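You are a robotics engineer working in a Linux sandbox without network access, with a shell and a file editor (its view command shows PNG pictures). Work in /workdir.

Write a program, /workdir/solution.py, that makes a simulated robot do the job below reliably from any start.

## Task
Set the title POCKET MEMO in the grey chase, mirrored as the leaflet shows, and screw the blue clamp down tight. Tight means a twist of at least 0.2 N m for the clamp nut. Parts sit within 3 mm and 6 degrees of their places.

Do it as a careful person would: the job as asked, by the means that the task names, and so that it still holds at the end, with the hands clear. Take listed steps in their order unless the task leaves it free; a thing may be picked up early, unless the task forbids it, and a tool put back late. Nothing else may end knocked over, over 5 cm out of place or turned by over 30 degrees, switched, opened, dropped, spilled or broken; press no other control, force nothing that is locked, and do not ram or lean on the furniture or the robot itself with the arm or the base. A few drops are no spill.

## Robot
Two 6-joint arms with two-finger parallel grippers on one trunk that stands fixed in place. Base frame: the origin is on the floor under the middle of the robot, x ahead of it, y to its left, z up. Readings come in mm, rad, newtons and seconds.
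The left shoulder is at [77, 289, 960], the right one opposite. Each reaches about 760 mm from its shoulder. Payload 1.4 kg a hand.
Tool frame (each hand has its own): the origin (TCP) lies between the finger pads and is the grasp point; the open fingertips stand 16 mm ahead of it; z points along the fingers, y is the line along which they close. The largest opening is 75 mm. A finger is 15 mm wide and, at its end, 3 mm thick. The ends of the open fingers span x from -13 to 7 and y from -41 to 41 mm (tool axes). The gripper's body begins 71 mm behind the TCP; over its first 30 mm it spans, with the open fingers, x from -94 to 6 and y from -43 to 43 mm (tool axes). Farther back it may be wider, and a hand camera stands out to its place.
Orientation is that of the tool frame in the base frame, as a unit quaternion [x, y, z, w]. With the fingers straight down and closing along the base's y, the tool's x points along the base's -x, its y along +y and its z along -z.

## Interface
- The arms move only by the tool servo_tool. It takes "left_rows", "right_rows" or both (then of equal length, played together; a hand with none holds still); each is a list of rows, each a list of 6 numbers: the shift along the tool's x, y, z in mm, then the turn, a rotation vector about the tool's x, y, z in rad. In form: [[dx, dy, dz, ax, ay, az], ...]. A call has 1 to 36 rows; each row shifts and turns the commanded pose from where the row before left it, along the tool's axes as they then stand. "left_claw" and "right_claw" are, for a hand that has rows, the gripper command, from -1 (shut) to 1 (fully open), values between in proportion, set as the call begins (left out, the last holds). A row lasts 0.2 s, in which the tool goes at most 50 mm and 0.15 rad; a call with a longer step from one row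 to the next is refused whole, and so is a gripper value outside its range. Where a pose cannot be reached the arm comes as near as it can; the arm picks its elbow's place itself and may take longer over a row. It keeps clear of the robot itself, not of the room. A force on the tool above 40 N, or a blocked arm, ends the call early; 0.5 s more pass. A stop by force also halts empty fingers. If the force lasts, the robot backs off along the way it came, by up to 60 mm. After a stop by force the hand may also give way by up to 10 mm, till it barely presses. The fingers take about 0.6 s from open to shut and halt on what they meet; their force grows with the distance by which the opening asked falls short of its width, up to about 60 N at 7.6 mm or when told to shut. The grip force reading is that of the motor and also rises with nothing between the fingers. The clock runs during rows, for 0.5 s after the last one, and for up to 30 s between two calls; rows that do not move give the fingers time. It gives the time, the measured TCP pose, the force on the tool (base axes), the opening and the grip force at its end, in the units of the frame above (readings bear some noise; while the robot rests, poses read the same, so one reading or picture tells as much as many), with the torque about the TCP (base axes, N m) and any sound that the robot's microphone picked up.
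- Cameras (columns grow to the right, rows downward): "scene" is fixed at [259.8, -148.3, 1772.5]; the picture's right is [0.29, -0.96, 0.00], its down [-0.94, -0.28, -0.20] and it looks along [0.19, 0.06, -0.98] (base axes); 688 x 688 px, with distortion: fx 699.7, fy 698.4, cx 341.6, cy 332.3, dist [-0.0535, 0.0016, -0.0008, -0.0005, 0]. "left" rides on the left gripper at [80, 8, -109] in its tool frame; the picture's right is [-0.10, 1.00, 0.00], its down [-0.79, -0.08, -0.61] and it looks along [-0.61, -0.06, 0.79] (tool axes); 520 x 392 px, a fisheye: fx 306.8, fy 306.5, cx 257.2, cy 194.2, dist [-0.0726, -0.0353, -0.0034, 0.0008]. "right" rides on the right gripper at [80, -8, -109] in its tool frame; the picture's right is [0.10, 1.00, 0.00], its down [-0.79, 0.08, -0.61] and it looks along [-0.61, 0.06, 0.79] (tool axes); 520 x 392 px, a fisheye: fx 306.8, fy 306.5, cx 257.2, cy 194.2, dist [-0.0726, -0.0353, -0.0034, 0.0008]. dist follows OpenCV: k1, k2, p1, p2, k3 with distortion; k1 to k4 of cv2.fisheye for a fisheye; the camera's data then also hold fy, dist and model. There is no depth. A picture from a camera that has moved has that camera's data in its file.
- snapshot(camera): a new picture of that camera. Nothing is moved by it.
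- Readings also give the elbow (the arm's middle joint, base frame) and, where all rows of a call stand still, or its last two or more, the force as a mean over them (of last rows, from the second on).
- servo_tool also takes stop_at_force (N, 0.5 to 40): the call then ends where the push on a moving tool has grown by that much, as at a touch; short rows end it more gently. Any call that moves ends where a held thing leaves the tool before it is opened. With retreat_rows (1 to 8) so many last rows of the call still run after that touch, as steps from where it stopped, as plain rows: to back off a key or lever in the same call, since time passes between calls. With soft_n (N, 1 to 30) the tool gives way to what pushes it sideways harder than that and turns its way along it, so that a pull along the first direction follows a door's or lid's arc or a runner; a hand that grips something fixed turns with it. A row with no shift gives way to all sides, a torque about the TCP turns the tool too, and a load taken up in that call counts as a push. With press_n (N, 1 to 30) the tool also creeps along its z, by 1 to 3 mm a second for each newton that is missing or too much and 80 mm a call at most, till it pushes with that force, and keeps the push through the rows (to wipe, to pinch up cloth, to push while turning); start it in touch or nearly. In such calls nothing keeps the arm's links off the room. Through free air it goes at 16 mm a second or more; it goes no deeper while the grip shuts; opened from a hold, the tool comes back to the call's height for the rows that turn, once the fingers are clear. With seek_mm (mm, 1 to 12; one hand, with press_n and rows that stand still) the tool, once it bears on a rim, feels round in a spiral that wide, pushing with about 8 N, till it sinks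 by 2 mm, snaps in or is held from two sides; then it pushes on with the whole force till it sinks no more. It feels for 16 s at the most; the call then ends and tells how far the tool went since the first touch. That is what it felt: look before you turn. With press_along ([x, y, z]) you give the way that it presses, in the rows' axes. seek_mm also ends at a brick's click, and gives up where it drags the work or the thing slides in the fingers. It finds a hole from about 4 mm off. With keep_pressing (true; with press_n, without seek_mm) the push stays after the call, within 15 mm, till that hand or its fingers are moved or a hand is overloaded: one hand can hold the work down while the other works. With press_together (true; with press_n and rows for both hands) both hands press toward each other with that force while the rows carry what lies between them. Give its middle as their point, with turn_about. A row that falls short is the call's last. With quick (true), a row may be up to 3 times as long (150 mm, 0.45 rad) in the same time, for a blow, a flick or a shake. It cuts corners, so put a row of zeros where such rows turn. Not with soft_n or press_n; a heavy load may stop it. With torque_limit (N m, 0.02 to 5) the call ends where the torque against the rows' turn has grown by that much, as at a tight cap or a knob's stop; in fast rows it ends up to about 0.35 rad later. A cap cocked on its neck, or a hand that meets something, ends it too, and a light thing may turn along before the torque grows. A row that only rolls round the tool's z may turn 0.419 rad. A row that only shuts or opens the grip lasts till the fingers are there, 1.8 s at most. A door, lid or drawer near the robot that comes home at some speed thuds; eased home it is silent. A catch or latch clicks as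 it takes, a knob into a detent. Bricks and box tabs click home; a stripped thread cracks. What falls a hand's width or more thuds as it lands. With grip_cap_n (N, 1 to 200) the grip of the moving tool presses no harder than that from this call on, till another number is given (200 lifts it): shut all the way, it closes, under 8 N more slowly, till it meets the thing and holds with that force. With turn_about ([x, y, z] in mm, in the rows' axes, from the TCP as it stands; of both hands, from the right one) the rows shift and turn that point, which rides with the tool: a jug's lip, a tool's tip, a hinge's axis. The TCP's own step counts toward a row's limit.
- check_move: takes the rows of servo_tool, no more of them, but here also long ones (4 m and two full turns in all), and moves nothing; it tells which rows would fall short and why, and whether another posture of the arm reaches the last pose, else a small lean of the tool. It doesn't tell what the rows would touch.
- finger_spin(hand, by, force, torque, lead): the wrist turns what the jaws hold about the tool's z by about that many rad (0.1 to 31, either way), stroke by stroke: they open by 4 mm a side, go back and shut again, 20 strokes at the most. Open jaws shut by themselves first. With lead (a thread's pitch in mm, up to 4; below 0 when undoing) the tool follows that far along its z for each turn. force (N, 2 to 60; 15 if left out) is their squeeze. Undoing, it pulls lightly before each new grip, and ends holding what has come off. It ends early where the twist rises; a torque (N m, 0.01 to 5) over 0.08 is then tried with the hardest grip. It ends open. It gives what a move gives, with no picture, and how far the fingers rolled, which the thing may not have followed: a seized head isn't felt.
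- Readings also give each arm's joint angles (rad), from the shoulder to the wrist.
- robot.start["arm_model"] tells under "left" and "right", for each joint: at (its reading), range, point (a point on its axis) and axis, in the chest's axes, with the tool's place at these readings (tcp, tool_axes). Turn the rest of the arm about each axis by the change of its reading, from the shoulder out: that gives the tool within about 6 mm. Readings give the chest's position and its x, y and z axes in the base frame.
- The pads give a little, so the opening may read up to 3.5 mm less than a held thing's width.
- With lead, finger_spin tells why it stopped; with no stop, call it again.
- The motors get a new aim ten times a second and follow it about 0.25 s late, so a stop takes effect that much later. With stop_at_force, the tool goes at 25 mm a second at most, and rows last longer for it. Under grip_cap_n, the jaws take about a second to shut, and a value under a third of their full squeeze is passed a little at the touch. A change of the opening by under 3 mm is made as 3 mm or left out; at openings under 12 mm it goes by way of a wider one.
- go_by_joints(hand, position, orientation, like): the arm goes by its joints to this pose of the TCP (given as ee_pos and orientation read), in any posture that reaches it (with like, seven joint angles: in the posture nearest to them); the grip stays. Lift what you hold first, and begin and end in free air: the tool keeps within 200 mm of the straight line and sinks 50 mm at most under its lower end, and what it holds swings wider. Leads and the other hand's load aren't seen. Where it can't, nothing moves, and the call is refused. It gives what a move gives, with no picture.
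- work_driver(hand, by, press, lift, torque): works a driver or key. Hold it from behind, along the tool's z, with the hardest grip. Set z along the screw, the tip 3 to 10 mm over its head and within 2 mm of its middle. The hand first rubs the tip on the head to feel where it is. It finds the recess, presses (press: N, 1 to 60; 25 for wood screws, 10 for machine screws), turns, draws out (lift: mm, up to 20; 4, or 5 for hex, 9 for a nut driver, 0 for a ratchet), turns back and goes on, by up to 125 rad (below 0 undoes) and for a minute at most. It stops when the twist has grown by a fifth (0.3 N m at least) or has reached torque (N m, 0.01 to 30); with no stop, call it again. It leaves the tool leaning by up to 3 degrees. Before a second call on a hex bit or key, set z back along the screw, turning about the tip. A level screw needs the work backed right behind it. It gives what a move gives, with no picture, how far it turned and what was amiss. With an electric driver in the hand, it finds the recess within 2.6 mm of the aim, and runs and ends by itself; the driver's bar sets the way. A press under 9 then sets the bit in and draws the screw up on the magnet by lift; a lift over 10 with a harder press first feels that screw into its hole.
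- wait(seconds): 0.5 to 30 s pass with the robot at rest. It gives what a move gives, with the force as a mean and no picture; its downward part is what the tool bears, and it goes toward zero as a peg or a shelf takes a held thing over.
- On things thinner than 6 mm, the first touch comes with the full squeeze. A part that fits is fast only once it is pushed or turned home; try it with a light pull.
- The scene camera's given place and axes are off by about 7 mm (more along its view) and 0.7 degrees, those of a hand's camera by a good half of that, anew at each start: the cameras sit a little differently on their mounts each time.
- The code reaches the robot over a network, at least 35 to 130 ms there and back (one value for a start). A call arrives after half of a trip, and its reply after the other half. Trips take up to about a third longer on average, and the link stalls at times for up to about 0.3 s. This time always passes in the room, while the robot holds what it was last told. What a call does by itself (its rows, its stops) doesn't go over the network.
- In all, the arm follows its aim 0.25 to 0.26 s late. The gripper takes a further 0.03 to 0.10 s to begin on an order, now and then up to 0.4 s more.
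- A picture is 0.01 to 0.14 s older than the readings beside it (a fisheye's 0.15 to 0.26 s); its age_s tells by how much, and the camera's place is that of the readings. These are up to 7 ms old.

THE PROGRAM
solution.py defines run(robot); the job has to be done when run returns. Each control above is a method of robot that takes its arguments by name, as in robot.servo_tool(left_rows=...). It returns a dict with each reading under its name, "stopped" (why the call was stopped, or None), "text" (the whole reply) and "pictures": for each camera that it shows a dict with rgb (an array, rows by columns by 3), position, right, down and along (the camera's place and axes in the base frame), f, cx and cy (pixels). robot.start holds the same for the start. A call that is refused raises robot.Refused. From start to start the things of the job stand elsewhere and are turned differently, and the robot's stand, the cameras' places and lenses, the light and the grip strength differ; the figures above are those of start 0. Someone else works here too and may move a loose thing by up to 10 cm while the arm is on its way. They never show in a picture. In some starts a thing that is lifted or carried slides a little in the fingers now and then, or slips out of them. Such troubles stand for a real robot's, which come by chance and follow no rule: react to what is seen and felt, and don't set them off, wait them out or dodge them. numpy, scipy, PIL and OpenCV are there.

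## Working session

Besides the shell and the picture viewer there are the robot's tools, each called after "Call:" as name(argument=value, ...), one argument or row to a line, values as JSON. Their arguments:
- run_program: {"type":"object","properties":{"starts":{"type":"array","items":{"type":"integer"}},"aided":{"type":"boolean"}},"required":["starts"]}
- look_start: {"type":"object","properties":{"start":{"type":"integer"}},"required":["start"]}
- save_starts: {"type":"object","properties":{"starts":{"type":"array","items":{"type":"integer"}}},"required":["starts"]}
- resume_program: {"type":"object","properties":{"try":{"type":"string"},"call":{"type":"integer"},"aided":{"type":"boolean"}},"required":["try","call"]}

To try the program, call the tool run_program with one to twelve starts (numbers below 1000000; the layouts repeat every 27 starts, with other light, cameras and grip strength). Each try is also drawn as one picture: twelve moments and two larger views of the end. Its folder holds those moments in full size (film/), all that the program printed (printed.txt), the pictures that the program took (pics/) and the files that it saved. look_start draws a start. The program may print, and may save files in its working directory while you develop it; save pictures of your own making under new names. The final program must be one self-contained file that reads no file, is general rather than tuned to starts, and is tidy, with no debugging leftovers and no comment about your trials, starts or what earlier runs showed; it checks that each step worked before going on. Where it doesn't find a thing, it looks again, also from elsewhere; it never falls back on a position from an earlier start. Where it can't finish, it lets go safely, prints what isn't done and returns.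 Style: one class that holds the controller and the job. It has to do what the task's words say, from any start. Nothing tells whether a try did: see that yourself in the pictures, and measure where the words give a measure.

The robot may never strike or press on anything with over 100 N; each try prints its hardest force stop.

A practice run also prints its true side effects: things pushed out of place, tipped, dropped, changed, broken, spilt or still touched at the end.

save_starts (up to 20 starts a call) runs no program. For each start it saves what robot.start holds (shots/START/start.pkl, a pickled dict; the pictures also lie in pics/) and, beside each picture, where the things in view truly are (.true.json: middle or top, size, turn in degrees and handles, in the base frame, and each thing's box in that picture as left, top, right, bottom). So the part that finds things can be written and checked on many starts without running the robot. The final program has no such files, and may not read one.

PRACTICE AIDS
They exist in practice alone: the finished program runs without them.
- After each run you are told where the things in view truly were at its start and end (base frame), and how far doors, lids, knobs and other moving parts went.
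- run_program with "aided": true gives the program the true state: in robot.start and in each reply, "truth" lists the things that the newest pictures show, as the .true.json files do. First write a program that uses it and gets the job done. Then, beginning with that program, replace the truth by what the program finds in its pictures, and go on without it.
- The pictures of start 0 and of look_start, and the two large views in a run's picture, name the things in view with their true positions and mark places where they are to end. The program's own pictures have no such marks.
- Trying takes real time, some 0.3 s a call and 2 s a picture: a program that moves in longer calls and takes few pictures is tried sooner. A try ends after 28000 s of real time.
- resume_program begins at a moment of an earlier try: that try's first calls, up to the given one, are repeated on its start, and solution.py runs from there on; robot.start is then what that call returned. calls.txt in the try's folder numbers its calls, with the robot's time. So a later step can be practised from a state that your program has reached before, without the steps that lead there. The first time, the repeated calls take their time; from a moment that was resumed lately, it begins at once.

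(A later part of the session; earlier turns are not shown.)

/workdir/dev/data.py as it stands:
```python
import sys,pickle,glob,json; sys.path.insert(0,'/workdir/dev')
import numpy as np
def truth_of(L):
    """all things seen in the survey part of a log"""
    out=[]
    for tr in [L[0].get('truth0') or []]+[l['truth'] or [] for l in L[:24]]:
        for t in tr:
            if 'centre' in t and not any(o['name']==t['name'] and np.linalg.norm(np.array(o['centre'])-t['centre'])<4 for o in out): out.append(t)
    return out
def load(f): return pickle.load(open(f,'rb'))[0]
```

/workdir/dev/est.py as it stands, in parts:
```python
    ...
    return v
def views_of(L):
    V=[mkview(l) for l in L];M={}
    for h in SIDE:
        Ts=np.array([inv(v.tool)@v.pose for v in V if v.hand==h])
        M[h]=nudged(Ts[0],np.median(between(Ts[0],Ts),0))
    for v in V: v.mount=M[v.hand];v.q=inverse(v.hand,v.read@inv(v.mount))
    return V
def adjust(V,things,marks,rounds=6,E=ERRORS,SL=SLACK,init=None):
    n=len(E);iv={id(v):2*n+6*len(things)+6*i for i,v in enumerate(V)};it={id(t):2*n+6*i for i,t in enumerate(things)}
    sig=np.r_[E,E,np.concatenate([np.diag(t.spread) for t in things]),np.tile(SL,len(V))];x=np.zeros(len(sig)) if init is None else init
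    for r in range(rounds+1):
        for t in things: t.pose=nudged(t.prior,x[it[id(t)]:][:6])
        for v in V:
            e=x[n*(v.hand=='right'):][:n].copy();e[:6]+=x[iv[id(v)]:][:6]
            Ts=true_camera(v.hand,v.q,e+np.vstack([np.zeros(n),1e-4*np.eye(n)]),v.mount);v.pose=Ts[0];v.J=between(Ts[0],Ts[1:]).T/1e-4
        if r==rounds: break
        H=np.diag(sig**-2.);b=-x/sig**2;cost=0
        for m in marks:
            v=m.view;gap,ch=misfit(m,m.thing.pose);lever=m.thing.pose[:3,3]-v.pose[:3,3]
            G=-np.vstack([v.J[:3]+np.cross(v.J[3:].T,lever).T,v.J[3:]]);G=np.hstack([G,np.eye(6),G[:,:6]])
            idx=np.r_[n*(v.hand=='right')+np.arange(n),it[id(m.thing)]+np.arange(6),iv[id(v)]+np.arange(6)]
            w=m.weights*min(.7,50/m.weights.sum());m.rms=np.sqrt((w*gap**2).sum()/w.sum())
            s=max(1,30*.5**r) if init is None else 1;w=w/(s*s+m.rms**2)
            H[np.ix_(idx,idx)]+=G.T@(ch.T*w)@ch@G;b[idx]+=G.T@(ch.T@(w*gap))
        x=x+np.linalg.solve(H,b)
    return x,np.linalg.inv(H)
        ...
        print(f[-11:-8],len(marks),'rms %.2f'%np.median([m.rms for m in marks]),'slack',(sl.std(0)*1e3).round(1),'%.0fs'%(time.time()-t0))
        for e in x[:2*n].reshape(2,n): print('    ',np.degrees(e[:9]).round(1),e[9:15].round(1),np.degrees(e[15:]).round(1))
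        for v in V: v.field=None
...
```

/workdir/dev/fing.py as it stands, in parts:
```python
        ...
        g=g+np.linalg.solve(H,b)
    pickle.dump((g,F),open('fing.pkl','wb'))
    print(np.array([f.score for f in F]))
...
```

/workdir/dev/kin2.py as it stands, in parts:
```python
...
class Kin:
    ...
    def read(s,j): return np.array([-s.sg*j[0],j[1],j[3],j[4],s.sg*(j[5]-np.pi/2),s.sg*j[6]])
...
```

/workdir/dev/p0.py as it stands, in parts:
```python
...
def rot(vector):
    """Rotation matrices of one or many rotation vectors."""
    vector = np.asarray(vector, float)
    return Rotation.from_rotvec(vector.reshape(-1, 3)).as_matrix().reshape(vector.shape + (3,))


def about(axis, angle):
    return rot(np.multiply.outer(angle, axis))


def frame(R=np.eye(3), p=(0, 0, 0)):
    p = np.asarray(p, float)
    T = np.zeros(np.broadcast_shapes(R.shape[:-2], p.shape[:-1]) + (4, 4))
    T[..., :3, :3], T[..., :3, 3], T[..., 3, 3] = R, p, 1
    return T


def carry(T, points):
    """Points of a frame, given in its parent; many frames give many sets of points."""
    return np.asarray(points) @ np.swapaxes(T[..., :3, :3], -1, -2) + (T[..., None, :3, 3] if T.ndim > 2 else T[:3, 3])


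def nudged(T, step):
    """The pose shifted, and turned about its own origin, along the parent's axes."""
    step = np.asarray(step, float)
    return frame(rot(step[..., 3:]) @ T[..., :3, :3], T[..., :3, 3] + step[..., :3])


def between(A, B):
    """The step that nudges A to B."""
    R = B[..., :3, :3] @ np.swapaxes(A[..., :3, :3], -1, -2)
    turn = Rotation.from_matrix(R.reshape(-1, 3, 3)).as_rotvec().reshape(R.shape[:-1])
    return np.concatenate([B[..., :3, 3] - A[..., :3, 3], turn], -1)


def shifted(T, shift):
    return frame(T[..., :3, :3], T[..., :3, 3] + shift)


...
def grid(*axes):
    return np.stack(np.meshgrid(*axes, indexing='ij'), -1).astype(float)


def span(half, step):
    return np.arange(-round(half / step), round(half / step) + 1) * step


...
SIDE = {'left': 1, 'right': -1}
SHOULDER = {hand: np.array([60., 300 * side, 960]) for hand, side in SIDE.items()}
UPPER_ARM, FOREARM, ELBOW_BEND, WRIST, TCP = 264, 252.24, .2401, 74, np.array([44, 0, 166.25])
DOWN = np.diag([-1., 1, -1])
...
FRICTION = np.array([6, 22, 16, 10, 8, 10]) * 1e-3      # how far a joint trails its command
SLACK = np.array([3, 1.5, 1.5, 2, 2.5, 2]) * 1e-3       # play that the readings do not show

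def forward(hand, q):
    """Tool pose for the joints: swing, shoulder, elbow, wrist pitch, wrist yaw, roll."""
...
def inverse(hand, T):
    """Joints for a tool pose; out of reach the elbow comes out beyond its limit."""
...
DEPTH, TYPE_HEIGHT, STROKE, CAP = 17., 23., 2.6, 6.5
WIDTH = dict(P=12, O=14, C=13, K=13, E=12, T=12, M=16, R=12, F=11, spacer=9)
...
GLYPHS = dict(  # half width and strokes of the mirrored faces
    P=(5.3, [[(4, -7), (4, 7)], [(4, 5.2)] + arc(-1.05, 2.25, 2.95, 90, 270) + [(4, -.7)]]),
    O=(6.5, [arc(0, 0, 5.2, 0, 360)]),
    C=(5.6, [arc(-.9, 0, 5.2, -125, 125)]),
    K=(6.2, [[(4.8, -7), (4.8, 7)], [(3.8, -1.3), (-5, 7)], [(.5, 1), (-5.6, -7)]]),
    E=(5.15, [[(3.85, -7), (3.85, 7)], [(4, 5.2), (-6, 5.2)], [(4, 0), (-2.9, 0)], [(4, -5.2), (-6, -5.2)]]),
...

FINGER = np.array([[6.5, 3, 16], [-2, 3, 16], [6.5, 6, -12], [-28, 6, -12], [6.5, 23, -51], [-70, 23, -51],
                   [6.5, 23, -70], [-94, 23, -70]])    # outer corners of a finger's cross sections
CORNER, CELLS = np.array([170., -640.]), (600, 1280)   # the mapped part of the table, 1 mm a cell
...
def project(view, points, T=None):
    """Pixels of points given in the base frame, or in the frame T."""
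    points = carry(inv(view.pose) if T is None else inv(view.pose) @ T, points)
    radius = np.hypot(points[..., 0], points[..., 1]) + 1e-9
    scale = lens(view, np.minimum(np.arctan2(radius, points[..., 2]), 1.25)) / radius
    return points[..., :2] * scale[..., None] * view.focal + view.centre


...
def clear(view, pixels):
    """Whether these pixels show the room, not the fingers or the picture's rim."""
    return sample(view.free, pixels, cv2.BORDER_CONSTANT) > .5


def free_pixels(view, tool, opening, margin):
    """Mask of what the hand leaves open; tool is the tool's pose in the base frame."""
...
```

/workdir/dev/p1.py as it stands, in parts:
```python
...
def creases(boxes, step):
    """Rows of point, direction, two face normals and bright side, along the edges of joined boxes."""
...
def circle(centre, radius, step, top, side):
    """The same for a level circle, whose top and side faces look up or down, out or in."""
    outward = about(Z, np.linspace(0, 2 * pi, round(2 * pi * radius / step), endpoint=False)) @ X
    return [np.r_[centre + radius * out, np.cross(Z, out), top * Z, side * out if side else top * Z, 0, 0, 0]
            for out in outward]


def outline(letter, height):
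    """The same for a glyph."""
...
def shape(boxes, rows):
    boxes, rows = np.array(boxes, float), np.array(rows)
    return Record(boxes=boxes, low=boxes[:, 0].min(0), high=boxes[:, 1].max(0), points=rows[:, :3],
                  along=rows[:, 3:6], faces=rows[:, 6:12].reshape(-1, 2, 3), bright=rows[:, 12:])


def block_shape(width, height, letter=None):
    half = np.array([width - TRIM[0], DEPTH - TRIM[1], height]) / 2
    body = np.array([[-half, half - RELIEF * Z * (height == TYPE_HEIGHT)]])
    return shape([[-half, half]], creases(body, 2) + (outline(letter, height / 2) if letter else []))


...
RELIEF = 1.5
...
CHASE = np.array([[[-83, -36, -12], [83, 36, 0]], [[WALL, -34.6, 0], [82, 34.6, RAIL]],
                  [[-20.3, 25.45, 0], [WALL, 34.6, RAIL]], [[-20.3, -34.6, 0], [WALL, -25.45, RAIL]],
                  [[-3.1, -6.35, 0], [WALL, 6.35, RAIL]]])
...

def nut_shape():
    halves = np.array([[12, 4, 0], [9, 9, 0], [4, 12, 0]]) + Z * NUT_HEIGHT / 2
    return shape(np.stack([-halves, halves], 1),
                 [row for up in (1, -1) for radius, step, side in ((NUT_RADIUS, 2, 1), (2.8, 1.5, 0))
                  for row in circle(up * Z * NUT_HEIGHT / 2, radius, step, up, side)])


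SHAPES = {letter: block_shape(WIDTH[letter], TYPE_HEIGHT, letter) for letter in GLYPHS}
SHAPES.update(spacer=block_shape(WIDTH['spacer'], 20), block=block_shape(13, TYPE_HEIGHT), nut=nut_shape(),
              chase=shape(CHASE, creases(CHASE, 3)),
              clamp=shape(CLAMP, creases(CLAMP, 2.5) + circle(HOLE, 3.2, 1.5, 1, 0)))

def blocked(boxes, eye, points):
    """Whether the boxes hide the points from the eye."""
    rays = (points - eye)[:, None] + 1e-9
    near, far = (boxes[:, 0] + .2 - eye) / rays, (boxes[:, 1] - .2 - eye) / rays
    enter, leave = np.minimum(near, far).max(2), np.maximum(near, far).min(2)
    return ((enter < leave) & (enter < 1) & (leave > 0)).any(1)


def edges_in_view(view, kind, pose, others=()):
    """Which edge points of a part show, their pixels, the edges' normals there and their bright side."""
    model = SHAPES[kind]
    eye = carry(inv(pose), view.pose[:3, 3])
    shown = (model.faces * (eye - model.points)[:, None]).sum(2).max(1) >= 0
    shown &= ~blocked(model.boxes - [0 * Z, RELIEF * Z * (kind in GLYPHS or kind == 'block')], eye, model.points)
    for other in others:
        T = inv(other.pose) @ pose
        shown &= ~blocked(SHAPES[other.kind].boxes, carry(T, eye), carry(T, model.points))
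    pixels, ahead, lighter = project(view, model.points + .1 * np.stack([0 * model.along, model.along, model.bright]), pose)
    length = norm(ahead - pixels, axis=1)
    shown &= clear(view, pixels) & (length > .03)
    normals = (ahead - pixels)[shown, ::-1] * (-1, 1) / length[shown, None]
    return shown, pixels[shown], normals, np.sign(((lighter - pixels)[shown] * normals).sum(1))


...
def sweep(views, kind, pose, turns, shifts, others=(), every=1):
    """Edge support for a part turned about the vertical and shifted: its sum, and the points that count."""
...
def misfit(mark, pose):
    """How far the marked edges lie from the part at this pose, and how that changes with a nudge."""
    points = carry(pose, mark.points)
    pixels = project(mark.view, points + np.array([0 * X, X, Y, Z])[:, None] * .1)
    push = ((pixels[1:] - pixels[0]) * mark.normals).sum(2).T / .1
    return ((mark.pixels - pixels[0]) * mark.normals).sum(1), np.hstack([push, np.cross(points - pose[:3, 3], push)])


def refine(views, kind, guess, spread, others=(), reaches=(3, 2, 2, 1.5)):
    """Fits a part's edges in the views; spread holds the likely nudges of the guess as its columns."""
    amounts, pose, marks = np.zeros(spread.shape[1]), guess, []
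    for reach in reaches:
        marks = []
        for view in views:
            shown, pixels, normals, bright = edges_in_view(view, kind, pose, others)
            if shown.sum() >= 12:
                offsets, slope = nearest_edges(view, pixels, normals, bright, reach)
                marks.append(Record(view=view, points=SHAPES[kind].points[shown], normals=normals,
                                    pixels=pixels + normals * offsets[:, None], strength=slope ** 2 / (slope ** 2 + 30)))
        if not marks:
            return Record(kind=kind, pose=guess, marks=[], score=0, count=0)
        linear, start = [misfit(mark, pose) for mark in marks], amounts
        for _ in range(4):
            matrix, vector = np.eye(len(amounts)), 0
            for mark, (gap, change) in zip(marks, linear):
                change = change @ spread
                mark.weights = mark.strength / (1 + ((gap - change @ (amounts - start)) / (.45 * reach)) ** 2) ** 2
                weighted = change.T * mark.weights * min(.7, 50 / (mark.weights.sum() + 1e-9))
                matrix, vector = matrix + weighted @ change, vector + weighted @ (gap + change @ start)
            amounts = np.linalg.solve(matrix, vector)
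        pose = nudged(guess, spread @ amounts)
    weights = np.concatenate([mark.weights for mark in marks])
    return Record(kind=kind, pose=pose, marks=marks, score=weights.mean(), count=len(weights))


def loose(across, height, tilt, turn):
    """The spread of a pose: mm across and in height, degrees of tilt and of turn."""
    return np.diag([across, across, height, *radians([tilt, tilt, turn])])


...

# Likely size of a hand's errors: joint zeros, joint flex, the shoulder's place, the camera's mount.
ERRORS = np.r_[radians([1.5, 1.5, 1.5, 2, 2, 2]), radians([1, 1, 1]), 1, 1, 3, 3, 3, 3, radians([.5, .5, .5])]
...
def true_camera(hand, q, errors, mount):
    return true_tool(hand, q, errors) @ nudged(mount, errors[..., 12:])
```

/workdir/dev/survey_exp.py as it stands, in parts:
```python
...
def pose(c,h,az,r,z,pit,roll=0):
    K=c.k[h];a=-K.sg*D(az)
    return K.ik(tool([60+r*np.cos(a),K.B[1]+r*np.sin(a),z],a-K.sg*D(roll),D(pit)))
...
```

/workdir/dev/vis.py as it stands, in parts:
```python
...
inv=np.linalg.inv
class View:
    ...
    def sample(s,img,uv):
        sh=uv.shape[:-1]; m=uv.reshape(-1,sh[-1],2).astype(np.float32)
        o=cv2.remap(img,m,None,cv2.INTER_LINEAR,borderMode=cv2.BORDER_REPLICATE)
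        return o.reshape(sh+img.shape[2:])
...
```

View /workdir/v/a.png

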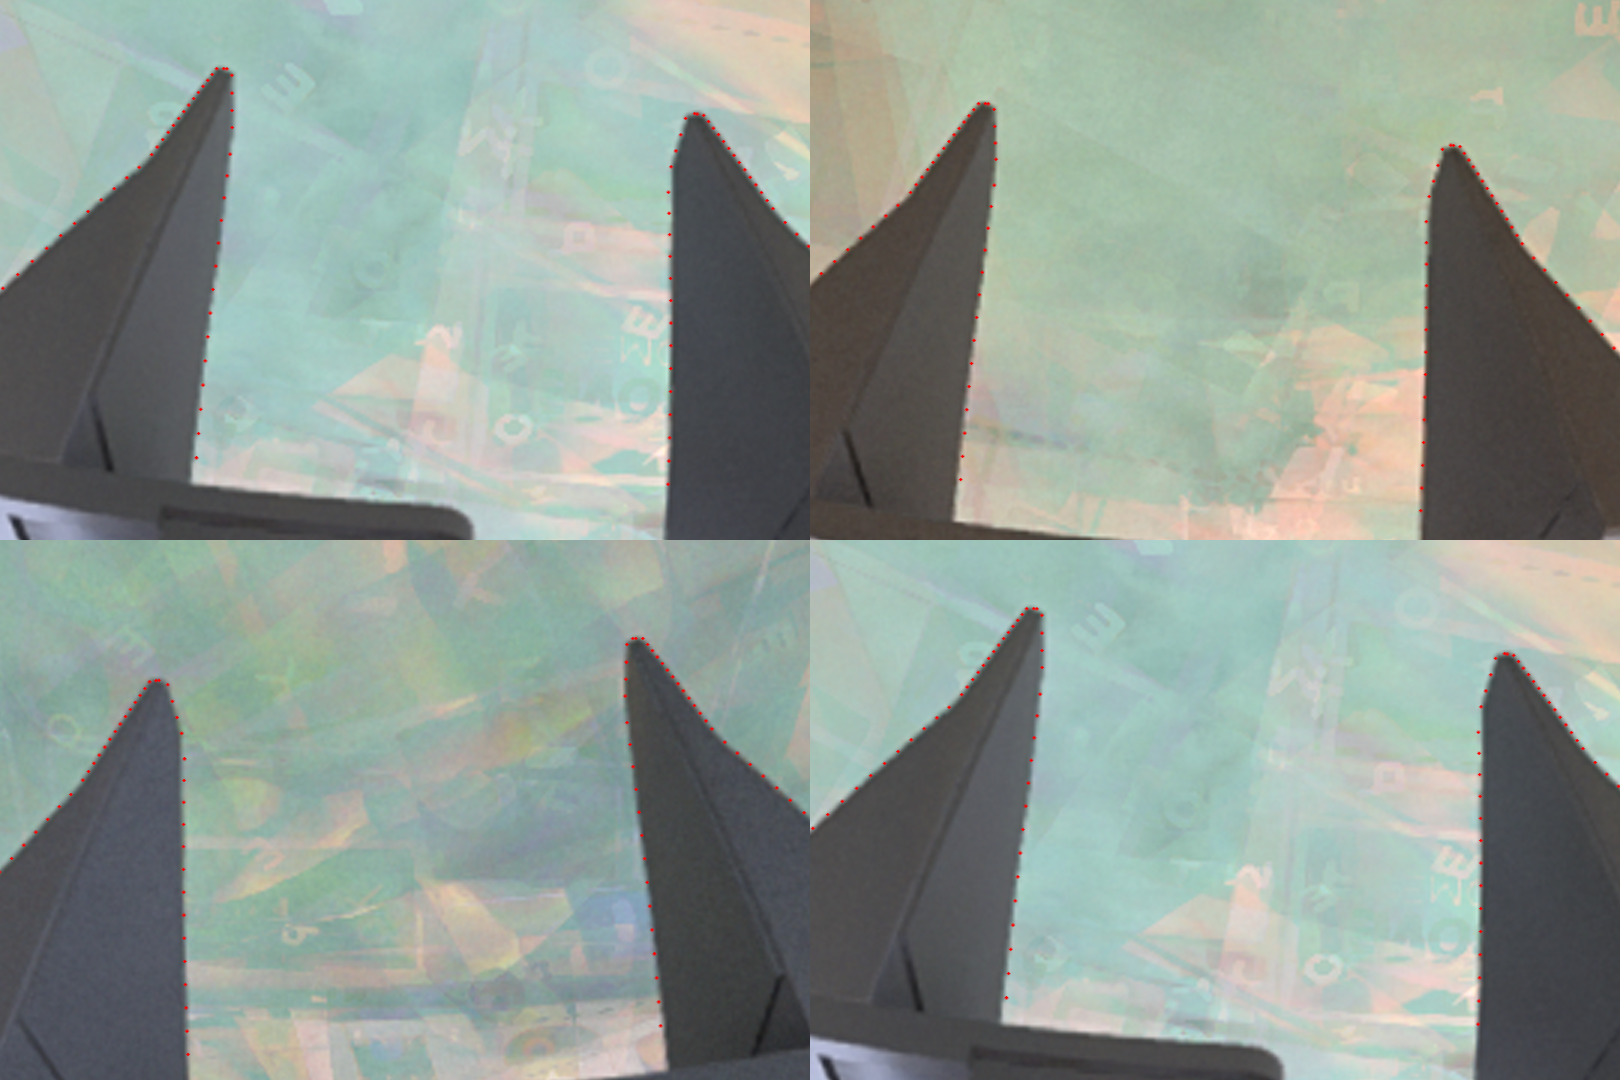

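```bash
cd /workdir/dev; cat > ard.py <<'E'
from fing import *
import est
g,F=pickle.load(open('fing.pkl','rb'))
names='a q2 q4 q5 b c | f2 f4 f5 fb | bx by bz | brx bry | L1 L2 L3 r0 lat | tx ty tz | trx try trz | tw1 tw2 tw3 | s_a s2 s4 s5 sb sc | ka kb kc| foc'.replace('|',' ').split();n=len(names);ix={k:i for i,k in enumerate(names)}
deg=radians(1)
sig=np.r_[[1.5*deg]*6,[deg]*4,[3]*3,[.3*deg]*2,[2]*5,[2]*3,[.4*deg]*3,[.3*deg]*3,[.01]*6,[.003]*3,.01]
def cam(h,q,e,mount,dirs):
    E=lambda k:e[...,ix[k]]
    sw,sh,el,pi_,ya,ro=q;t=sh+el+pi_;T0=forward(h,q);com=T0[:3,:3]@[-35,0,-90]+T0[:3,:3]@TCP*-1*0
    Rw=about(Z,sw)@about(Y,t-pi);arm=T0[:3,:3]@(TCP+[-35,0,-90]);tb=np.cross(arm,-Z)@(Rw@X)/80;t5=np.cross(arm+74*(Rw@-Z),-Z)@(Rw@Y)/150
    ax=np.sin(sh+el-ELBOW_BEND);l4=.6*ax+.3*t5;l2=.5*np.sin(sh)+.5*ax+.25*t5
    qq=q+e[...,:6]+e[...,ix['s_a']:ix['s_a']+6]*(q-[0,.8,1.2,1.1,0,0]);qq=np.moveaxis(qq,-1,0)
    sw=qq[0]+E('ka')*dirs[0];sh=qq[1]+E('f2')*l2;el=qq[2]+E('f4')*l4;p=qq[3]+E('f5')*t5;ya=qq[4]+E('fb')*tb+E('kb')*dirs[4];ro=qq[5]+E('kc')*dirs[5]
    v=lambda *a:np.stack(np.broadcast_arrays(*a),-1)
    T=frame(about(X,E('brx'))@about(Y,E('bry'))@about(Z,sw),SHOULDER[h]+e[...,10:13])@frame(about(X,E('tw1'))@about(Y,sh),v(20+E('r0'),0,0))@frame(about(X,E('tw2'))@about(Y,el-ELBOW_BEND),v(0,E('lat'),264+E('L1')))@frame(about(Z,E('tw3'))@about(Y,p+ELBOW_BEND),v(0,0,252.24+E('L2')))@frame(about(Y,-pi)@about(X,ya)@about(Z,ro)@DOWN,v(0,0,74+E('L3')))
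    return T@frame(rot(e[...,23:26]),TCP+e[...,20:23])@mount
D=[]
for k,f in enumerate(sorted(glob.glob('/workdir/runs/009*/cal.pkl')+glob.glob('/workdir/runs/010*/cal.pkl'))):
    _,V,things,marks,x=pickle.load(open(f,'rb'))
    for j,h in enumerate(SIDE):
        m=inv(F[2*k+j].pose)@F[2*k+j].marks[0].view.mount;prev=None
        for v in V:
            if v.hand==h:
                v.mount=m;v.dirs=np.zeros(6) if prev is None else np.where(abs(v.q-prev.q)>.008,np.sign(v.q-prev.q),prev.dirs);prev=v
    for v in V: v.rgb=v.tone=v.free=None;v.f0=v.focal.copy()
    D.append([f,V,things,marks,None])
assert abs(cam('left',D[0][1][0].q,np.zeros(n),np.eye(4),np.zeros(6))-forward('left',D[0][1][0].q)).max()<1e-6
def solve(d,sig,mu,SL,rounds):
    f,V,things,marks,x=d;iv={id(v):2*n+6*len(things)+6*i for i,v in enumerate(V)};it={id(t):2*n+6*i for i,t in enumerate(things)}
    S=np.r_[sig,sig,np.concatenate([np.diag(t.spread) for t in things]),np.tile(SL,len(V))];M=np.zeros(len(S));M[:2*n]=np.r_[mu,mu]
    if x is None: x=M.copy()
    for r in range(rounds):
        for t in things: t.pose=nudged(t.prior,x[it[id(t)]:][:6])
        for v in V:
            e=x[n*(v.hand=='right'):][:n].copy();e[:6]+=x[iv[id(v)]:][:6];v.focal=v.f0*(1+e[-1])
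            Ts=cam(v.hand,v.q,e+np.vstack([np.zeros(n),1e-4*np.eye(n)]),v.mount,v.dirs);v.pose=Ts[0];v.J=between(Ts[0],Ts[1:]).T/1e-4
        H=np.diag(S**-2.);b=(M-x)/S**2;cost=(((x-M)/S)**2).sum()
        for m in marks:
            v=m.view;gap,ch=misfit(m,m.thing.pose);lever=m.thing.pose[:3,3]-v.pose[:3,3]
            G=-np.vstack([v.J[:3]+np.cross(v.J[3:].T,lever).T,v.J[3:]]);G=ch@np.hstack([G,np.eye(6),G[:,:6]]);G[:,n-1]=((m.pixels-v.centre)*m.normals).sum(1)
            idx=np.r_[n*(v.hand=='right')+np.arange(n),it[id(m.thing)]+np.arange(6),iv[id(v)]+np.arange(6)]
            w=m.weights*min(.7,50/m.weights.sum());H[np.ix_(idx,idx)]+=(G.T*w)@G;b[idx]+=G.T@(w*gap);cost+=(w*gap**2).sum()
        dx=np.linalg.solve(H,b);x=x+dx
    d[4]=x;C=np.diag(inv(H));ev=cost-dx@b+np.linalg.slogdet(H)[1]+2*np.log(S).sum()
    return x[:2*n].reshape(2,n),C[:2*n].reshape(2,n),x[2*n+6*len(things):].reshape(-1,6),C[2*n+6*len(things):].reshape(-1,6),ev
mu=np.zeros(n);SL=SLACK.copy();unit=np.where(sig>.5,1,1e3)
for it in range(12):
    R=[solve(d,sig,mu,SL,5 if it==0 else 1) for d in D];x,c,s,cs=(np.vstack([r[i] for r in R]) for i in range(4))
    gam=(1-c/sig**2).sum(0);mu=mu+(x-mu).sum(0)/(gam+.5)*.15*(it>3)
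    sig=np.maximum(np.sqrt(((x-mu)**2).sum(0)/np.maximum(gam,1e-6)),1e-2/unit);SL=np.sqrt((s**2).sum(0)/(1-cs/SL**2).sum(0))
    print(it,'ev %.0f'%sum(r[4] for r in R),SL*1e3,flush=True)
print('  '.join('%s %.1f+-%.1f'%(k,m*u,s*u) for k,m,s,u in zip(names,mu,sig,unit)))
keep=[i for i in range(n) if sig[i]*unit[i]>1.2];print([names[i] for i in keep]);print(np.corrcoef(x[:,keep].T).round(1))
E
time python3 ard.py
```

```text
0 ev 20919 [1.33 1.19 1.22 2.08 1.53 1.61]
1 ev 19895 [1.13 1.13 1.07 2.15 1.17 1.47]
2 ev 19766 [1.11 1.14 0.98 2.22 1.03 1.42]
3 ev 19738 [1.12 1.16 0.92 2.26 0.95 1.41]
4 ev 19725 [1.14 1.18 0.86 2.29 0.89 1.4 ]
5 ev 19630 [1.15 1.19 0.8  2.31 0.85 1.41]
6 ev 19552 [1.15 1.21 0.76 2.33 0.81 1.41]
7 ev 19489 [1.16 1.22 0.71 2.35 0.79 1.42]
8 ev 19440 [1.17 1.22 0.67 2.36 0.77 1.43]
9 ev 19402 [1.17 1.23 0.63 2.38 0.76 1.43]
10 ev 19373 [1.17 1.24 0.6  2.39 0.75 1.43]
11 ev 19350 [1.18 1.24 0.57 2.4  0.74 1.44]
a -0.3+-6.7  q2 6.0+-3.5  q4 -0.3+-2.8  q5 1.6+-36.4  b 1.9+-22.2  c 5.4+-28.8  f2 5.0+-2.6  f4 -1.1+-3.0  f5 15.3+-10.3  fb 9.5+-2.7  bx 0.4+-8.8  by 0.1+-1.9  bz -0.8+-0.5  brx 0.1+-2.0  bry -7.6+-3.9  L1 0.1+-0.7  L2 0.1+-0.9  L3 -0.8+-0.3  r0 -1.0+-0.3  lat -0.1+-0.1  tx 0.4+-0.4  ty -0.1+-0.5  tz -0.3+-0.5  trx 1.0+-1.7  try -2.5+-2.1  trz 0.2+-1.3  tw1 -0.7+-4.0  tw2 -0.3+-0.2  tw3 -0.6+-0.9  s_a 0.0+-0.7  s2 3.2+-0.6  s4 0.8+-0.5  s5 -3.6+-0.8  sb -6.0+-1.6  sc -1.3+-1.5  ka -1.7+-1.8  kb -1.4+-0.6  kc -0.9+-2.3  foc 0.4+-0.6
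['a', 'q2', 'q4', 'q5', 'b', 'c', 'f2', 'f4', 'f5', 'fb', 'bx', 'by', 'brx', 'bry', 'trx', 'try', 'trz', 'tw1', 'sb', 'sc', 'ka', 'kc']
[[ 1.  -0.  -0.  -0.1 -1.  -0.  -0.1 -0.1 -0.1  0.1 -0.1  0.6  0.3 -0.2  0.3  0.1 -0.  -0.1 -0.4  0.1 -0.1 -0.3]
 [-0.   1.  -0.1  0.7 -0.1  0.3  0.6  0.1  0.6  0.4  0.7  0.4  0.3 -0.1  0.1  0.  -0.3  0.  -0.2 -0.2  0.5  0.2]
 [-0.  -0.1  1.   0.2 -0.  -0.  -0.5  0.8 -0.1 -0.1  0.3 -0.   0.1 -0.   0.1  0.2  0.   0.2  0.2  0.  -0.2  0.3]
 [-0.1  0.7  0.2  1.  -0.   0.3  0.3  0.3  0.4  0.3  1.   0.3  0.1  0.3 -0.1  0.1 -0.1 -0.1 -0.1 -0.   0.3  0.2]
 [-1.  -0.1 -0.  -0.   1.   0.   0.  -0.  -0.  -0.1 -0.  -0.7 -0.4  0.1 -0.4 -0.2  0.   0.1  0.4 -0.   0.1  0.2]
 [-0.   0.3 -0.   0.3  0.   1.   0.2  0.   0.2  0.3  0.3  0.5  0.2 -0.1 -0.1 -0.1 -0.3 -0.1 -0.3  0.2  0.2  0.1]
 [-0.1  0.6 -0.5  0.3  0.   0.2  1.  -0.1  0.3  0.1  0.3  0.2  0.2 -0.1 -0.1 -0.2  0.  -0.2 -0.2  0.1  0.7 -0.2]
 [-0.1  0.1  0.8  0.3 -0.   0.  -0.1  1.   0.2 -0.   0.4  0.1  0.2  0.   0.2  0.2 -0.   0.2  0.1 -0.1  0.2  0.4]
 [-0.1  0.6 -0.1  0.4 -0.   0.2  0.3  0.2  1.   0.2  0.4  0.2  0.3  0.4 -0.1  0.2 -0.4  0.2  0.  -0.5  0.6  0.5]
 [ 0.1  0.4 -0.1  0.3 -0.1  0.3  0.1 -0.   0.2  1.   0.3  0.3 -0.  -0.   0.1 -0.4 -0.1 -0.1 -0.5  0.   0.1 -0.1]
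 [-0.1  0.7  0.3  1.  -0.   0.3  0.3  0.4  0.4  0.3  1.   0.3  0.1  0.3 -0.   0.2 -0.  -0.1 -0.1 -0.1  0.3  0.2]
 [ 0.6  0.4 -0.   0.3 -0.7  0.5  0.2  0.1  0.2  0.3  0.3  1.   0.3 -0.2  0.4  0.1 -0.2 -0.2 -0.2  0.1  0.1 -0.2]
 [ 0.3  0.3  0.1  0.1 -0.4  0.2  0.2  0.2  0.3 -0.   0.1  0.3  1.  -0.1 -0.1  0.3 -0.2  0.3 -0.1 -0.3  0.4  0.2]
 [-0.2 -0.1 -0.   0.3  0.1 -0.1 -0.1  0.   0.4 -0.   0.3 -0.2 -0.1  1.  -0.3  0.3 -0.2 -0.   0.2 -0.5  0.2  0.4]
 [ 0.3  0.1  0.1 -0.1 -0.4 -0.1 -0.1  0.2 -0.1  0.1 -0.   0.4 -0.1 -0.3  1.   0.1  0.3 -0.3  0.1  0.2 -0.2 -0.1]
 [ 0.1  0.   0.2  0.1 -0.2 -0.1 -0.2  0.2  0.2 -0.4  0.2  0.1  0.3  0.3  0.1  1.  -0.2  0.2  0.  -0.4 -0.   0.5]
 [-0.  -0.3  0.  -0.1  0.  -0.3  0.  -0.  -0.4 -0.1 -0.  -0.2 -0.2 -0.2  0.3 -0.2  1.  -0.6  0.   0.6 -0.3 -0.4]
 [-0.1  0.   0.2 -0.1  0.1 -0.1 -0.2  0.2  0.2 -0.1 -0.1 -0.2  0.3 -0.  -0.3  0.2 -0.6  1.   0.2 -0.5  0.1  0.5]
 [-0.4 -0.2  0.2 -0.1  0.4 -0.3 -0.2  0.1  0.  -0.5 -0.1 -0.2 -0.1  0.2  0.1  0.   0.   0.2  1.  -0.3  0.   0.3]
 [ 0.1 -0.2  0.  -0.  -0.   0.2  0.1 -0.1 -0.5  0.  -0.1  0.1 -0.3 -0.5  0.2 -0.4  0.6 -0.5 -0.3  1.  -0.3 -0.6]
 [-0.1  0.5 -0.2  0.3  0.1  0.2  0.7  0.2  0.6  0.1  0.3  0.1  0.4  0.2 -0.2 -0.  -0.3  0.1  0.  -0.3  1.   0.2]
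 [-0.3  0.2  0.3  0.2  0.2  0.1 -0.2  0.4  0.5 -0.1  0.2 -0.2  0.2  0.4 -0.1  0.5 -0.4  0.5  0.3 -0.6  0.2  1. ]]
real	0m15.259s
user	0m26.639s
sys	0m1.510s
```

```bash
cd /workdir/dev; python3 - <<'E'
s=open('ard.py').read()
s=s.replace("mu=np.zeros(n);SL","use='a q2 q4 q5 b c f2 f5 fb bx by bz brx bry'.split()+sys.argv[1:];on=np.array([k in use for k in names]);sig=np.where(on,sig,1e-6)\nmu=np.zeros(n);SL")
s=s.replace("*.15*(it>3)","*.3*(it>1)*on").replace("1e-2/unit);","1e-2/unit)*on+1e-6*~on;").replace("range(12)","range(25)").replace("    print(it,'ev","    it==24 and print(it,'ev").replace("zip(names,mu,sig,unit))","zip(names,mu,sig,unit) if k in use)")
s=s[:s.index('keep=[')]+"print('bx~q5',np.polyfit(x[:,3],x[:,10],1),np.std(x[:,10]-242*x[:,3]),'a~b',np.polyfit(x[:,4],x[:,0],1),'by~b',np.polyfit(x[:,4],x[:,11],1))"
open('ard2.py','w').write(s)
E
export OMP_NUM_THREADS=1 OPENBLAS_NUM_THREADS=1; (python3 ard2.py > /tmp/a1 & python3 ard2.py ka kb kc > /tmp/a2; wait); cat /tmp/a1 /tmp/a2
```

```text
24 ev 21099 [2.52 1.52 1.24 2.66 1.98 3.62]
a 0.3+-6.5  q2 0.1+-2.1  q4 3.5+-1.7  q5 0.6+-37.2  b 1.1+-22.5  c 7.4+-28.1  f2 11.2+-0.9  f5 24.2+-8.8  fb 22.1+-10.4  bx -0.1+-8.9  by -0.0+-2.0  bz -0.8+-1.1  brx 0.1+-2.9  bry -12.6+-2.1
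bx~q5 [237.74  -0.23] 1.0007456530703671 a~b [-0.26  0.  ] by~b [-56.59   0.05]
24 ev 20419 [1.41 1.48 1.19 2.69 1.57 2.04]
a 0.3+-6.6  q2 -0.1+-1.7  q4 3.4+-1.4  q5 1.2+-37.2  b 0.6+-22.4  c 6.6+-28.4  f2 11.3+-1.1  f5 24.2+-8.4  fb 11.6+-4.0  bx 0.1+-8.9  by -0.1+-2.0  bz -1.1+-1.2  brx 0.2+-3.0  bry -13.1+-2.3  ka -2.2+-0.5  kb -1.8+-0.8  kc -2.8+-1.2
bx~q5 [237.49  -0.22] 1.0181203239909717 a~b [-0.26  0.  ] by~b [-56.66  -0.1 ]
```

```bash
cd /workdir/dev; python3 - <<'E'
s=open('p1.py').read()
s=s[:s.index("# Likely size of a hand's errors")]+'''# Likely size of an arm's errors: six joint zeros, two wrist flexes, the shoulder's place and lean.
ERRORS = np.array([.003, .003, .003, .04, .025, .03, .009, .005, 2, 2, 2, .003, .003])


def true_tool(hand, q, play, errors):
    """Where the tool is at these readings; play is the part of each joint's travel that was lost."""
    R = forward(hand, q)[:3, :3]
    wrist = about(Z, q[0]) @ about(Y, q[1:4].sum() - pi)
    weight = np.cross(Z, R @ (TCP - (35, 0, 90))) @ wrist
    pitch = (weight[1] + WRIST * np.sin(q[1:4].sum())) / 150
    shoulder = (np.sin(q[1]) + np.sin(q[1] + q[2] - ELBOW_BEND) + pitch / 2) / 2
    q = q - play + (0, .011 * shoulder, .0034, 0, 0, 0) + errors[..., :6]
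    q[..., 3:5] += (errors[..., 6:8] + (.024, .012)) * (pitch, weight[0] / 80)
    q[..., 0] -= .26 * errors[..., 4]    # the readings are zeroed at the fingertips, so wrist errors come offset
    place = SHOULDER[hand] + errors[..., 8:11] + 238 * errors[..., 3:4] * X - Z
    lean = rot((errors[..., 11:] - (0, .013)) @ np.eye(3)[:2])
    return frame(lean, place) @ shifted(forward(hand, q), -SHOULDER[hand])
'''
s=s.replace('''SHAPES = {letter''','''def fingers_shape():
    """The outline of the open fingers as their camera sees it."""
    lines = (((6.5, 2, 15), (6.5, 7, -13), Y, 14), ((6.5, 7, -13), (6.5, 20.3, -45), Y, 12),
             ((6.5, .2, 16), (-8, .2, 16), -Y, 4), ((-8, .2, 16), (-40, .2, -30), -Y, 14),
             ((6.5, .3, 13.8), (6.5, 1.5, 13.8), Z, 2))
    rows = [np.r_[point + 37.5 * Y, np.subtract(end, start) / norm(np.subtract(end, start)), np.zeros(6), bright]
            * np.tile((1, side, 1), 5) for side in (1, -1) for start, end, bright, count in lines
            for point in np.linspace(start, end, count + 2)[1:-1]]
    return shape([np.zeros((2, 3))], rows)


SHAPES = {letter''').replace("chase=shape(CHASE, creases(CHASE, 3)),","chase=shape(CHASE, creases(CHASE, 3)), fingers=fingers_shape(),")
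s=s.replace("marks.append(Record(view=view, points","marks.append(Record(view=view, shown=shown, points")
open('p1.py','w').write(s)
s=open('p0.py').read()
s=s.replace("SLACK = np.array([3, 1.5, 1.5, 2, 2.5, 2]) * 1e-3       # play that the readings do not show","PLAY = np.array([2.2, 0, 0, 0, 1.8, 2.8]) * 1e-3        # lost at each change of direction, unseen by the readings\nSLACK = np.array([1.6, 1.5, 1.2, 2.7, 1.7, 2.2]) * 1e-3  # what remains unknown of a joint in any one posture")
s=s.replace('''FINGER = np.array([[6.5, 3, 16], [-2, 3, 16], [6.5, 6, -12], [-28, 6, -12], [6.5, 23, -51], [-70, 23, -51],
                   [6.5, 23, -70], [-94, 23, -70]])''','''FINGER = np.array([[5.5, 2.5, 16], [-8, 2.5, 16], [6.5, 7, -13], [-28, 7, -13], [6.5, 23, -51], [-62, 23, -51],
                   [6.5, 23, -70], [-94, 23, -70]])''')
open('p0.py','w').write(s)
s=open('est.py').read()
s=s.replace("    for v in V: v.mount=M[v.hand];v.q=inverse(v.hand,v.read@inv(v.mount))\n",'''    for h in SIDE:
        vs=[v for v in V if v.hand==h];m=fit_mount([v for v in V[:24] if v.hand==h],M[h]);q=None;play=np.zeros(6)
        for v in vs:
            v.mount=m;v.q=inverse(h,v.read@inv(M[h]))
            if q is not None: play=np.clip(play+v.q-q,-PLAY,PLAY)
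            v.play=play;q=v.q;v.free=free_pixels(v,v.pose@inv(m),75,3)
''').replace("def views_of",'''def fit_mount(vs,mount):
    v=Record(**vars(vs[0]));v.rgb=np.percentile([x.rgb for x in vs],70,axis=0);v.tone=cv2.GaussianBlur(np.float32((v.rgb/130)**1.3*100),(0,0),.5)
    v.free=np.ones(v.rgb.shape[:2],np.float32);v.field=None;v.pose=mount
    sh=grid(span(11,.7),span(11,.7),span(10,2)).reshape(-1,3)@v.pose[:3,:3].T;s,c=sweep([v],'fingers',np.eye(4),[0],sh)
    f=refine([v],'fingers',shifted(np.eye(4),sh[s.argmax()]),loose(4,4,.4,.4));assert f.score>.7
    return inv(f.pose)@mount
def views_of''').replace("true_camera(v.hand,v.q,e+np.vstack([np.zeros(n),1e-4*np.eye(n)]),v.mount)","true_tool(v.hand,v.q,v.play,e+np.vstack([np.zeros(n),1e-4*np.eye(n)]))@v.mount")
s=s.replace("e=x[n*(v.hand=='right'):][:n].copy();e[:6]+=x[iv[id(v)]:][:6]","e=x[n*(v.hand=='right'):][:n].copy();sl=x[iv[id(v)]:][:6]").replace("v.q,v.play,e+np.vstack([np.zeros(n),1e-4*np.eye(n)]))","v.q,v.play-sl-np.vstack([np.zeros((n+1,6)),1e-4*np.eye(6)]),e+np.vstack([np.zeros(n),1e-4*np.eye(n),np.zeros((6,n))]))")
s=s.replace("G=np.hstack([G,np.eye(6),G[:,:6]])","G=np.hstack([G[:,:n],np.eye(6),G[:,n:]])")
s=s.replace("print('    ',np.degrees(e[:9]).round(1),e[9:15].round(1),np.degrees(e[15:]).round(1))","'-v' in sys.argv and print('    ',(e/ERRORS).round(1))")
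open('est.py','w').write(s)
E
python3 est.py; cat > geo.py <<'E'
from est import *
import est
G=dict(tx=0,ty=0,rel=1.5,sx=0,sy=0,sh=20,hb=12,rail=12,wall=71.5,wo=82,yw=34.6,yi=25.45,yo=34.6,xs=-20.3,xm=-3.1,ym=6.35,bl=83,bw=36,c0=22,c1=32,cw=24,ch=10,t0=-32,tw=13,th=-5,hx=-20,hr=3.2,nr=13,nh=13,ni=2.8)
for k in GLYPHS: G[k+'x']=0;G[k+'y']=0
def build(g):
    g=Record(**g);S={}
    for k in GLYPHS:
        half=np.array([WIDTH[k]-g.tx,17-g.ty,23])/2;o=np.array(OUT[k]);o[:,:2]+=(getattr(g,k+'x'),getattr(g,k+'y'))
        S[k]=shape([[-half,half]],creases(np.array([[-half,half-g.rel*Z]]),2)+list(o))
    half=np.array([9-g.sx,17-g.sy,20])/2;B=np.array([[-half,half+(g.sh-20)*Z]]);S['spacer']=shape(B,creases(B,2))
    f=g.hb-12
    B=np.array([[[-g.bl,-g.bw,-12],[g.bl,g.bw,f]],[[g.wall,-g.yw,f],[g.wo,g.yw,g.rail]],[[g.xs,g.yi,f],[g.wall,g.yo,g.rail]],[[g.xs,-g.yo,f],[g.wall,-g.yi,g.rail]],[[g.xm,-g.ym,f],[g.wall,g.ym,g.rail]]]);S['chase']=shape(B,creases(B,3))
    B=np.array([[[g.c0,-g.cw,-10],[g.c1,g.cw,g.ch]],[[g.t0,-g.tw,-10],[g.c0,g.tw,g.th]]],float);S['clamp']=shape(B,creases(B,2.5)+circle(np.array([g.hx,0,g.th]),g.hr,1.5,1,0))
    S['nut']=shape(SHAPES['nut'].boxes,[r for up,z in ((1,g.nh-6.5),(-1,-6.5)) for ra,st,si in ((g.nr,2,1),(g.ni,1.5,0)) for r in circle(Z*z,ra,st,up,si)])
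    return S
OUT={k:outline(k,11.5) for k in GLYPHS}
D=[pickle.load(open(f,'rb')) for f in sorted(glob.glob('/workdir/runs/010*/cal.pkl'))+sorted(glob.glob('/workdir/runs/009*/cal.pkl'))[:7]]
names=list(G);G['yw']=G['yo']
for it in range(7):
    S=build(G);SHAPES.update(S);est.RELIEF=G['rel'];dS=[]
    for k in names:
        g=dict(G);g[k]+=.002
        if k=='yo': g['yw']=g['yo']
        if k=='yw': g=dict(G)
        s=build(g);dS.append({n:(s[n].points-S[n].points)/.002 if len(s[n].points)==len(S[n].points) else 0*S[n].points for n in S})
    H=np.eye(len(G))*.3;b=np.zeros(len(G));sc={}
    for f,V,things,marks,x in D:
        for v in V:
            for t in things:
                if norm(t.pose[:3,3]-v.pose[:3,3])>(260 if t.kind in('chase','clamp') else 200): continue
                oth=[o for o in things if o is not t and norm(o.pose[:3,3]-t.pose[:3,3])<110];sp=loose(.4,.4,.15,.5)
                fit=refine([v],t.kind,t.pose,sp,oth,(6,4,3) if it<2 and t.kind=='clamp' else (3,2) if it<4 else (2,1.5))
                if fit.score<.3 or fit.count<30: continue
                sc.setdefault(t.kind,[]).append(fit.score);m=fit.marks[0];gap,ch=misfit(m,t.pose)
                J=np.array([(ch[:,:3]*(d[t.kind][m.shown]@t.pose[:3,:3].T)).sum(1) for d in dS]).T;A=ch@sp;w=m.weights
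                K=np.linalg.solve((A.T*w)@A+np.eye(6),A.T*w);JW=J.T*w-((J.T*w)@A)@K;H+=JW@J;b+=JW@gap
    d=np.linalg.solve(H,b)*1.3
    for k,x in zip(names,d): G[k]+=x
    G['yw']=G['yo']
print({k:round(float(np.mean(v)),2) for k,v in sc.items()});print(' '.join('%s=%.2f'%kv for kv in G.items()));pickle.dump(S,open('shapes.pkl','wb'))
E
time python3 geo.py
```

```text
108 74 rms 0.29 slack [0.7 0.7 0.2 1.8 0.5 0.6] 4s
111 68 rms 0.31 slack [0.7 0.8 0.3 1.2 0.5 1. ] 3s
113 77 rms 0.33 slack [0.9 0.7 0.4 1.8 0.7 0.9] 3s
115 79 rms 0.29 slack [0.9 0.6 0.3 1.8 0.7 1.1] 4s
118 71 rms 0.29 slack [0.6 0.8 0.3 1.6 0.7 1.1] 4s
120 74 rms 0.27 slack [0.6 0.6 0.3 1.6 0.6 1. ] 3s
123 76 rms 0.30 slack [0.7 0.9 0.3 1.5 0.6 1.1] 4s
125 68 rms 0.32 slack [0.9 0.9 0.5 2.1 0.8 0.9] 3s
130 74 rms 0.30 slack [0.8 0.7 0.3 2.  0.9 1.2] 4s
132 68 rms 0.28 slack [0.4 0.5 0.3 1.6 0.4 1.1] 3s
133 67 rms 0.31 slack [0.7 0.9 0.4 1.7 0.8 0.9] 3s
134 81 rms 0.28 slack [0.8 2.  1.1 2.9 1.1 1.8] 4s
138 355 rms 0.32 slack [1.2 1.4 0.6 2.2 1.1 2.3] 10s
142 482 rms 0.31 slack [1.3 1.  0.7 2.  1.1 1.6] 12s
159 310 rms 0.31 slack [1.4 1.1 0.5 2.4 1.1 1.9] 10s
{'chase': 0.51, 'clamp': 0.75, 'F': 0.67, 'K': 0.65, 'E': 0.67, 'R': 0.61, 'M': 0.65, 'C': 0.66, 'spacer': 0.63, 'P': 0.67, 'T': 0.64, 'nut': 0.66, 'O': 0.67}
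tx=0.05 ty=0.21 rel=1.86 sx=-0.31 sy=0.24 sh=19.88 hb=11.87 rail=11.74 wall=71.39 wo=82.07 yw=34.37 yi=25.29 yo=34.37 xs=-20.56 xm=-3.41 ym=6.35 bl=83.01 bw=35.89 c0=20.89 c1=32.80 cw=23.92 ch=9.98 t0=-31.00 tw=13.87 th=-5.33 hx=-17.07 hr=3.31 nr=12.74 nh=12.93 ni=3.16 Px=0.03 Py=-0.07 Ox=0.02 Oy=0.02 Cx=0.12 Cy=0.00 Kx=-0.08 Ky=-0.12 Ex=-0.03 Ey=0.01 Tx=-0.02 Ty=-0.11 Mx=-0.00 My=-0.14 Rx=0.17 Ry=0.02 Fx=-0.13 Fy=0.03
real	0m24.216s
user	0m38.712s
sys	0m0.759s
```

```bash
cd /workdir/dev; python3 - <<'E'
s=open('p1.py').read()
a=s.index('def block_shape');b=s.index('def nut_shape')
s=s[:a]+'''def block_shape(width, height, relief, letter=None):
    half = np.array([width, DEPTH - .2, height]) / 2
    body = np.array([[-half, half - relief * Z]])
    model = shape(body, creases(body, 2) + (outline(letter, height / 2) if letter else []))
    model.high = half
    return model


RAIL, WALL, SLOT, STUD = 11.9, 71.4, 15.8, np.array([-56., 0, 18])    # in the chase's frame, from its floor
CHASE = np.array([[[-83, -35.9, -11.9], [83, 35.9, 0]], [[WALL, -34.4, 0], [82, 34.4, RAIL]],
                  [[-20.5, 25.3, 0], [WALL, 34.4, RAIL]], [[-20.5, -34.4, 0], [WALL, -25.3, RAIL]],
                  [[-3.4, -6.35, 0], [WALL, 6.35, RAIL]]])
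CLAMP = np.array([[[20, -24, -10], [32, 24, 10]], [[-32, -13.9, -10], [20, 13.9, -5.3]]])
HOLE = np.array([-18., 0, -5.3])
NUT_RADIUS, NUT_HEIGHT = 12.75, 13.


'''+s[b:]
s=s.replace("block_shape(WIDTH[letter], TYPE_HEIGHT, letter)","block_shape(WIDTH[letter], TYPE_HEIGHT, 1.9, letter)").replace("block_shape(WIDTH['spacer'], 20), block=block_shape(13, TYPE_HEIGHT)","block_shape(WIDTH['spacer'], 20, 0), block=block_shape(13, TYPE_HEIGHT, 1.9)")
s=s.replace("blocked(model.boxes - [0 * Z, RELIEF * Z * (kind in GLYPHS or kind == 'block')], eye","blocked(model.boxes, eye").replace("(2.8, 1.5, 0)","(3.1, 1.5, 0)").replace("circle(HOLE, 3.2","circle(HOLE, 3.3")
open('p1.py','w').write(s)
E
cat > a.py <<'E'
from est import *
from vis import big
D=[pickle.load(open(f,'rb')) for f in sorted(glob.glob('/workdir/runs/010*/cal.pkl'))]
acc={};side={}
for f,V,things,marks,x in D:
  for m in marks:
    t=m.thing;v=m.view;eye=carry(inv(t.pose),v.pose[:3,3])
    if t.kind=='chase':
        fit=refine([v],'chase',t.pose,loose(.5,.5,.2,.3))
        if norm(eye-STUD)>200: continue
        for z in (0,18,16):
            g=grid(span(10,.05)-56,span(10,.05),[z])[:,:,0];uv=project(v,g,fit.pose)
            if clear(v,uv).all(): acc.setdefault(z,[]).append(sample(v.rgb,uv))
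    if t.kind in GLYPHS and norm(eye)<180:
        for s in (1,-1):
            if s*eye[1]/norm(eye)>.35:
                g=grid(span(10,.05)*WIDTH[t.kind]/14,[s*8.4],span(12.5,.0625))[:,0];side.setdefault(s,[]).append(sample(v.rgb,project(v,g,m.fit.pose)))
ims=[np.mean(acc[z],0) for z in acc]+[np.mean(side[s],0)*2 for s in (1,-1)]+[side[1][0]*2.]
print([len(a) for a in acc.values()],{s:len(a) for s,a in side.items()})
out=[]
for im in ims:
    im=np.ascontiguousarray(np.clip(im,0,255).astype(np.uint8)[...,::-1].transpose(1,0,2)[::-1]);
    for i in range(0,401,40):
        for j in range(0,401,40): cv2.circle(im,(i,j),1,(255,0,0) if (i-200)*(j-200) else (0,0,255),-1)
    out.append(im)
cv2.imwrite('/workdir/v/a.png',np.vstack([np.hstack(out[:3]),np.hstack(out[3:])]))
E
python3 a.py
```

```text
[18, 18, 18] {-1: 56, 1: 43}
```

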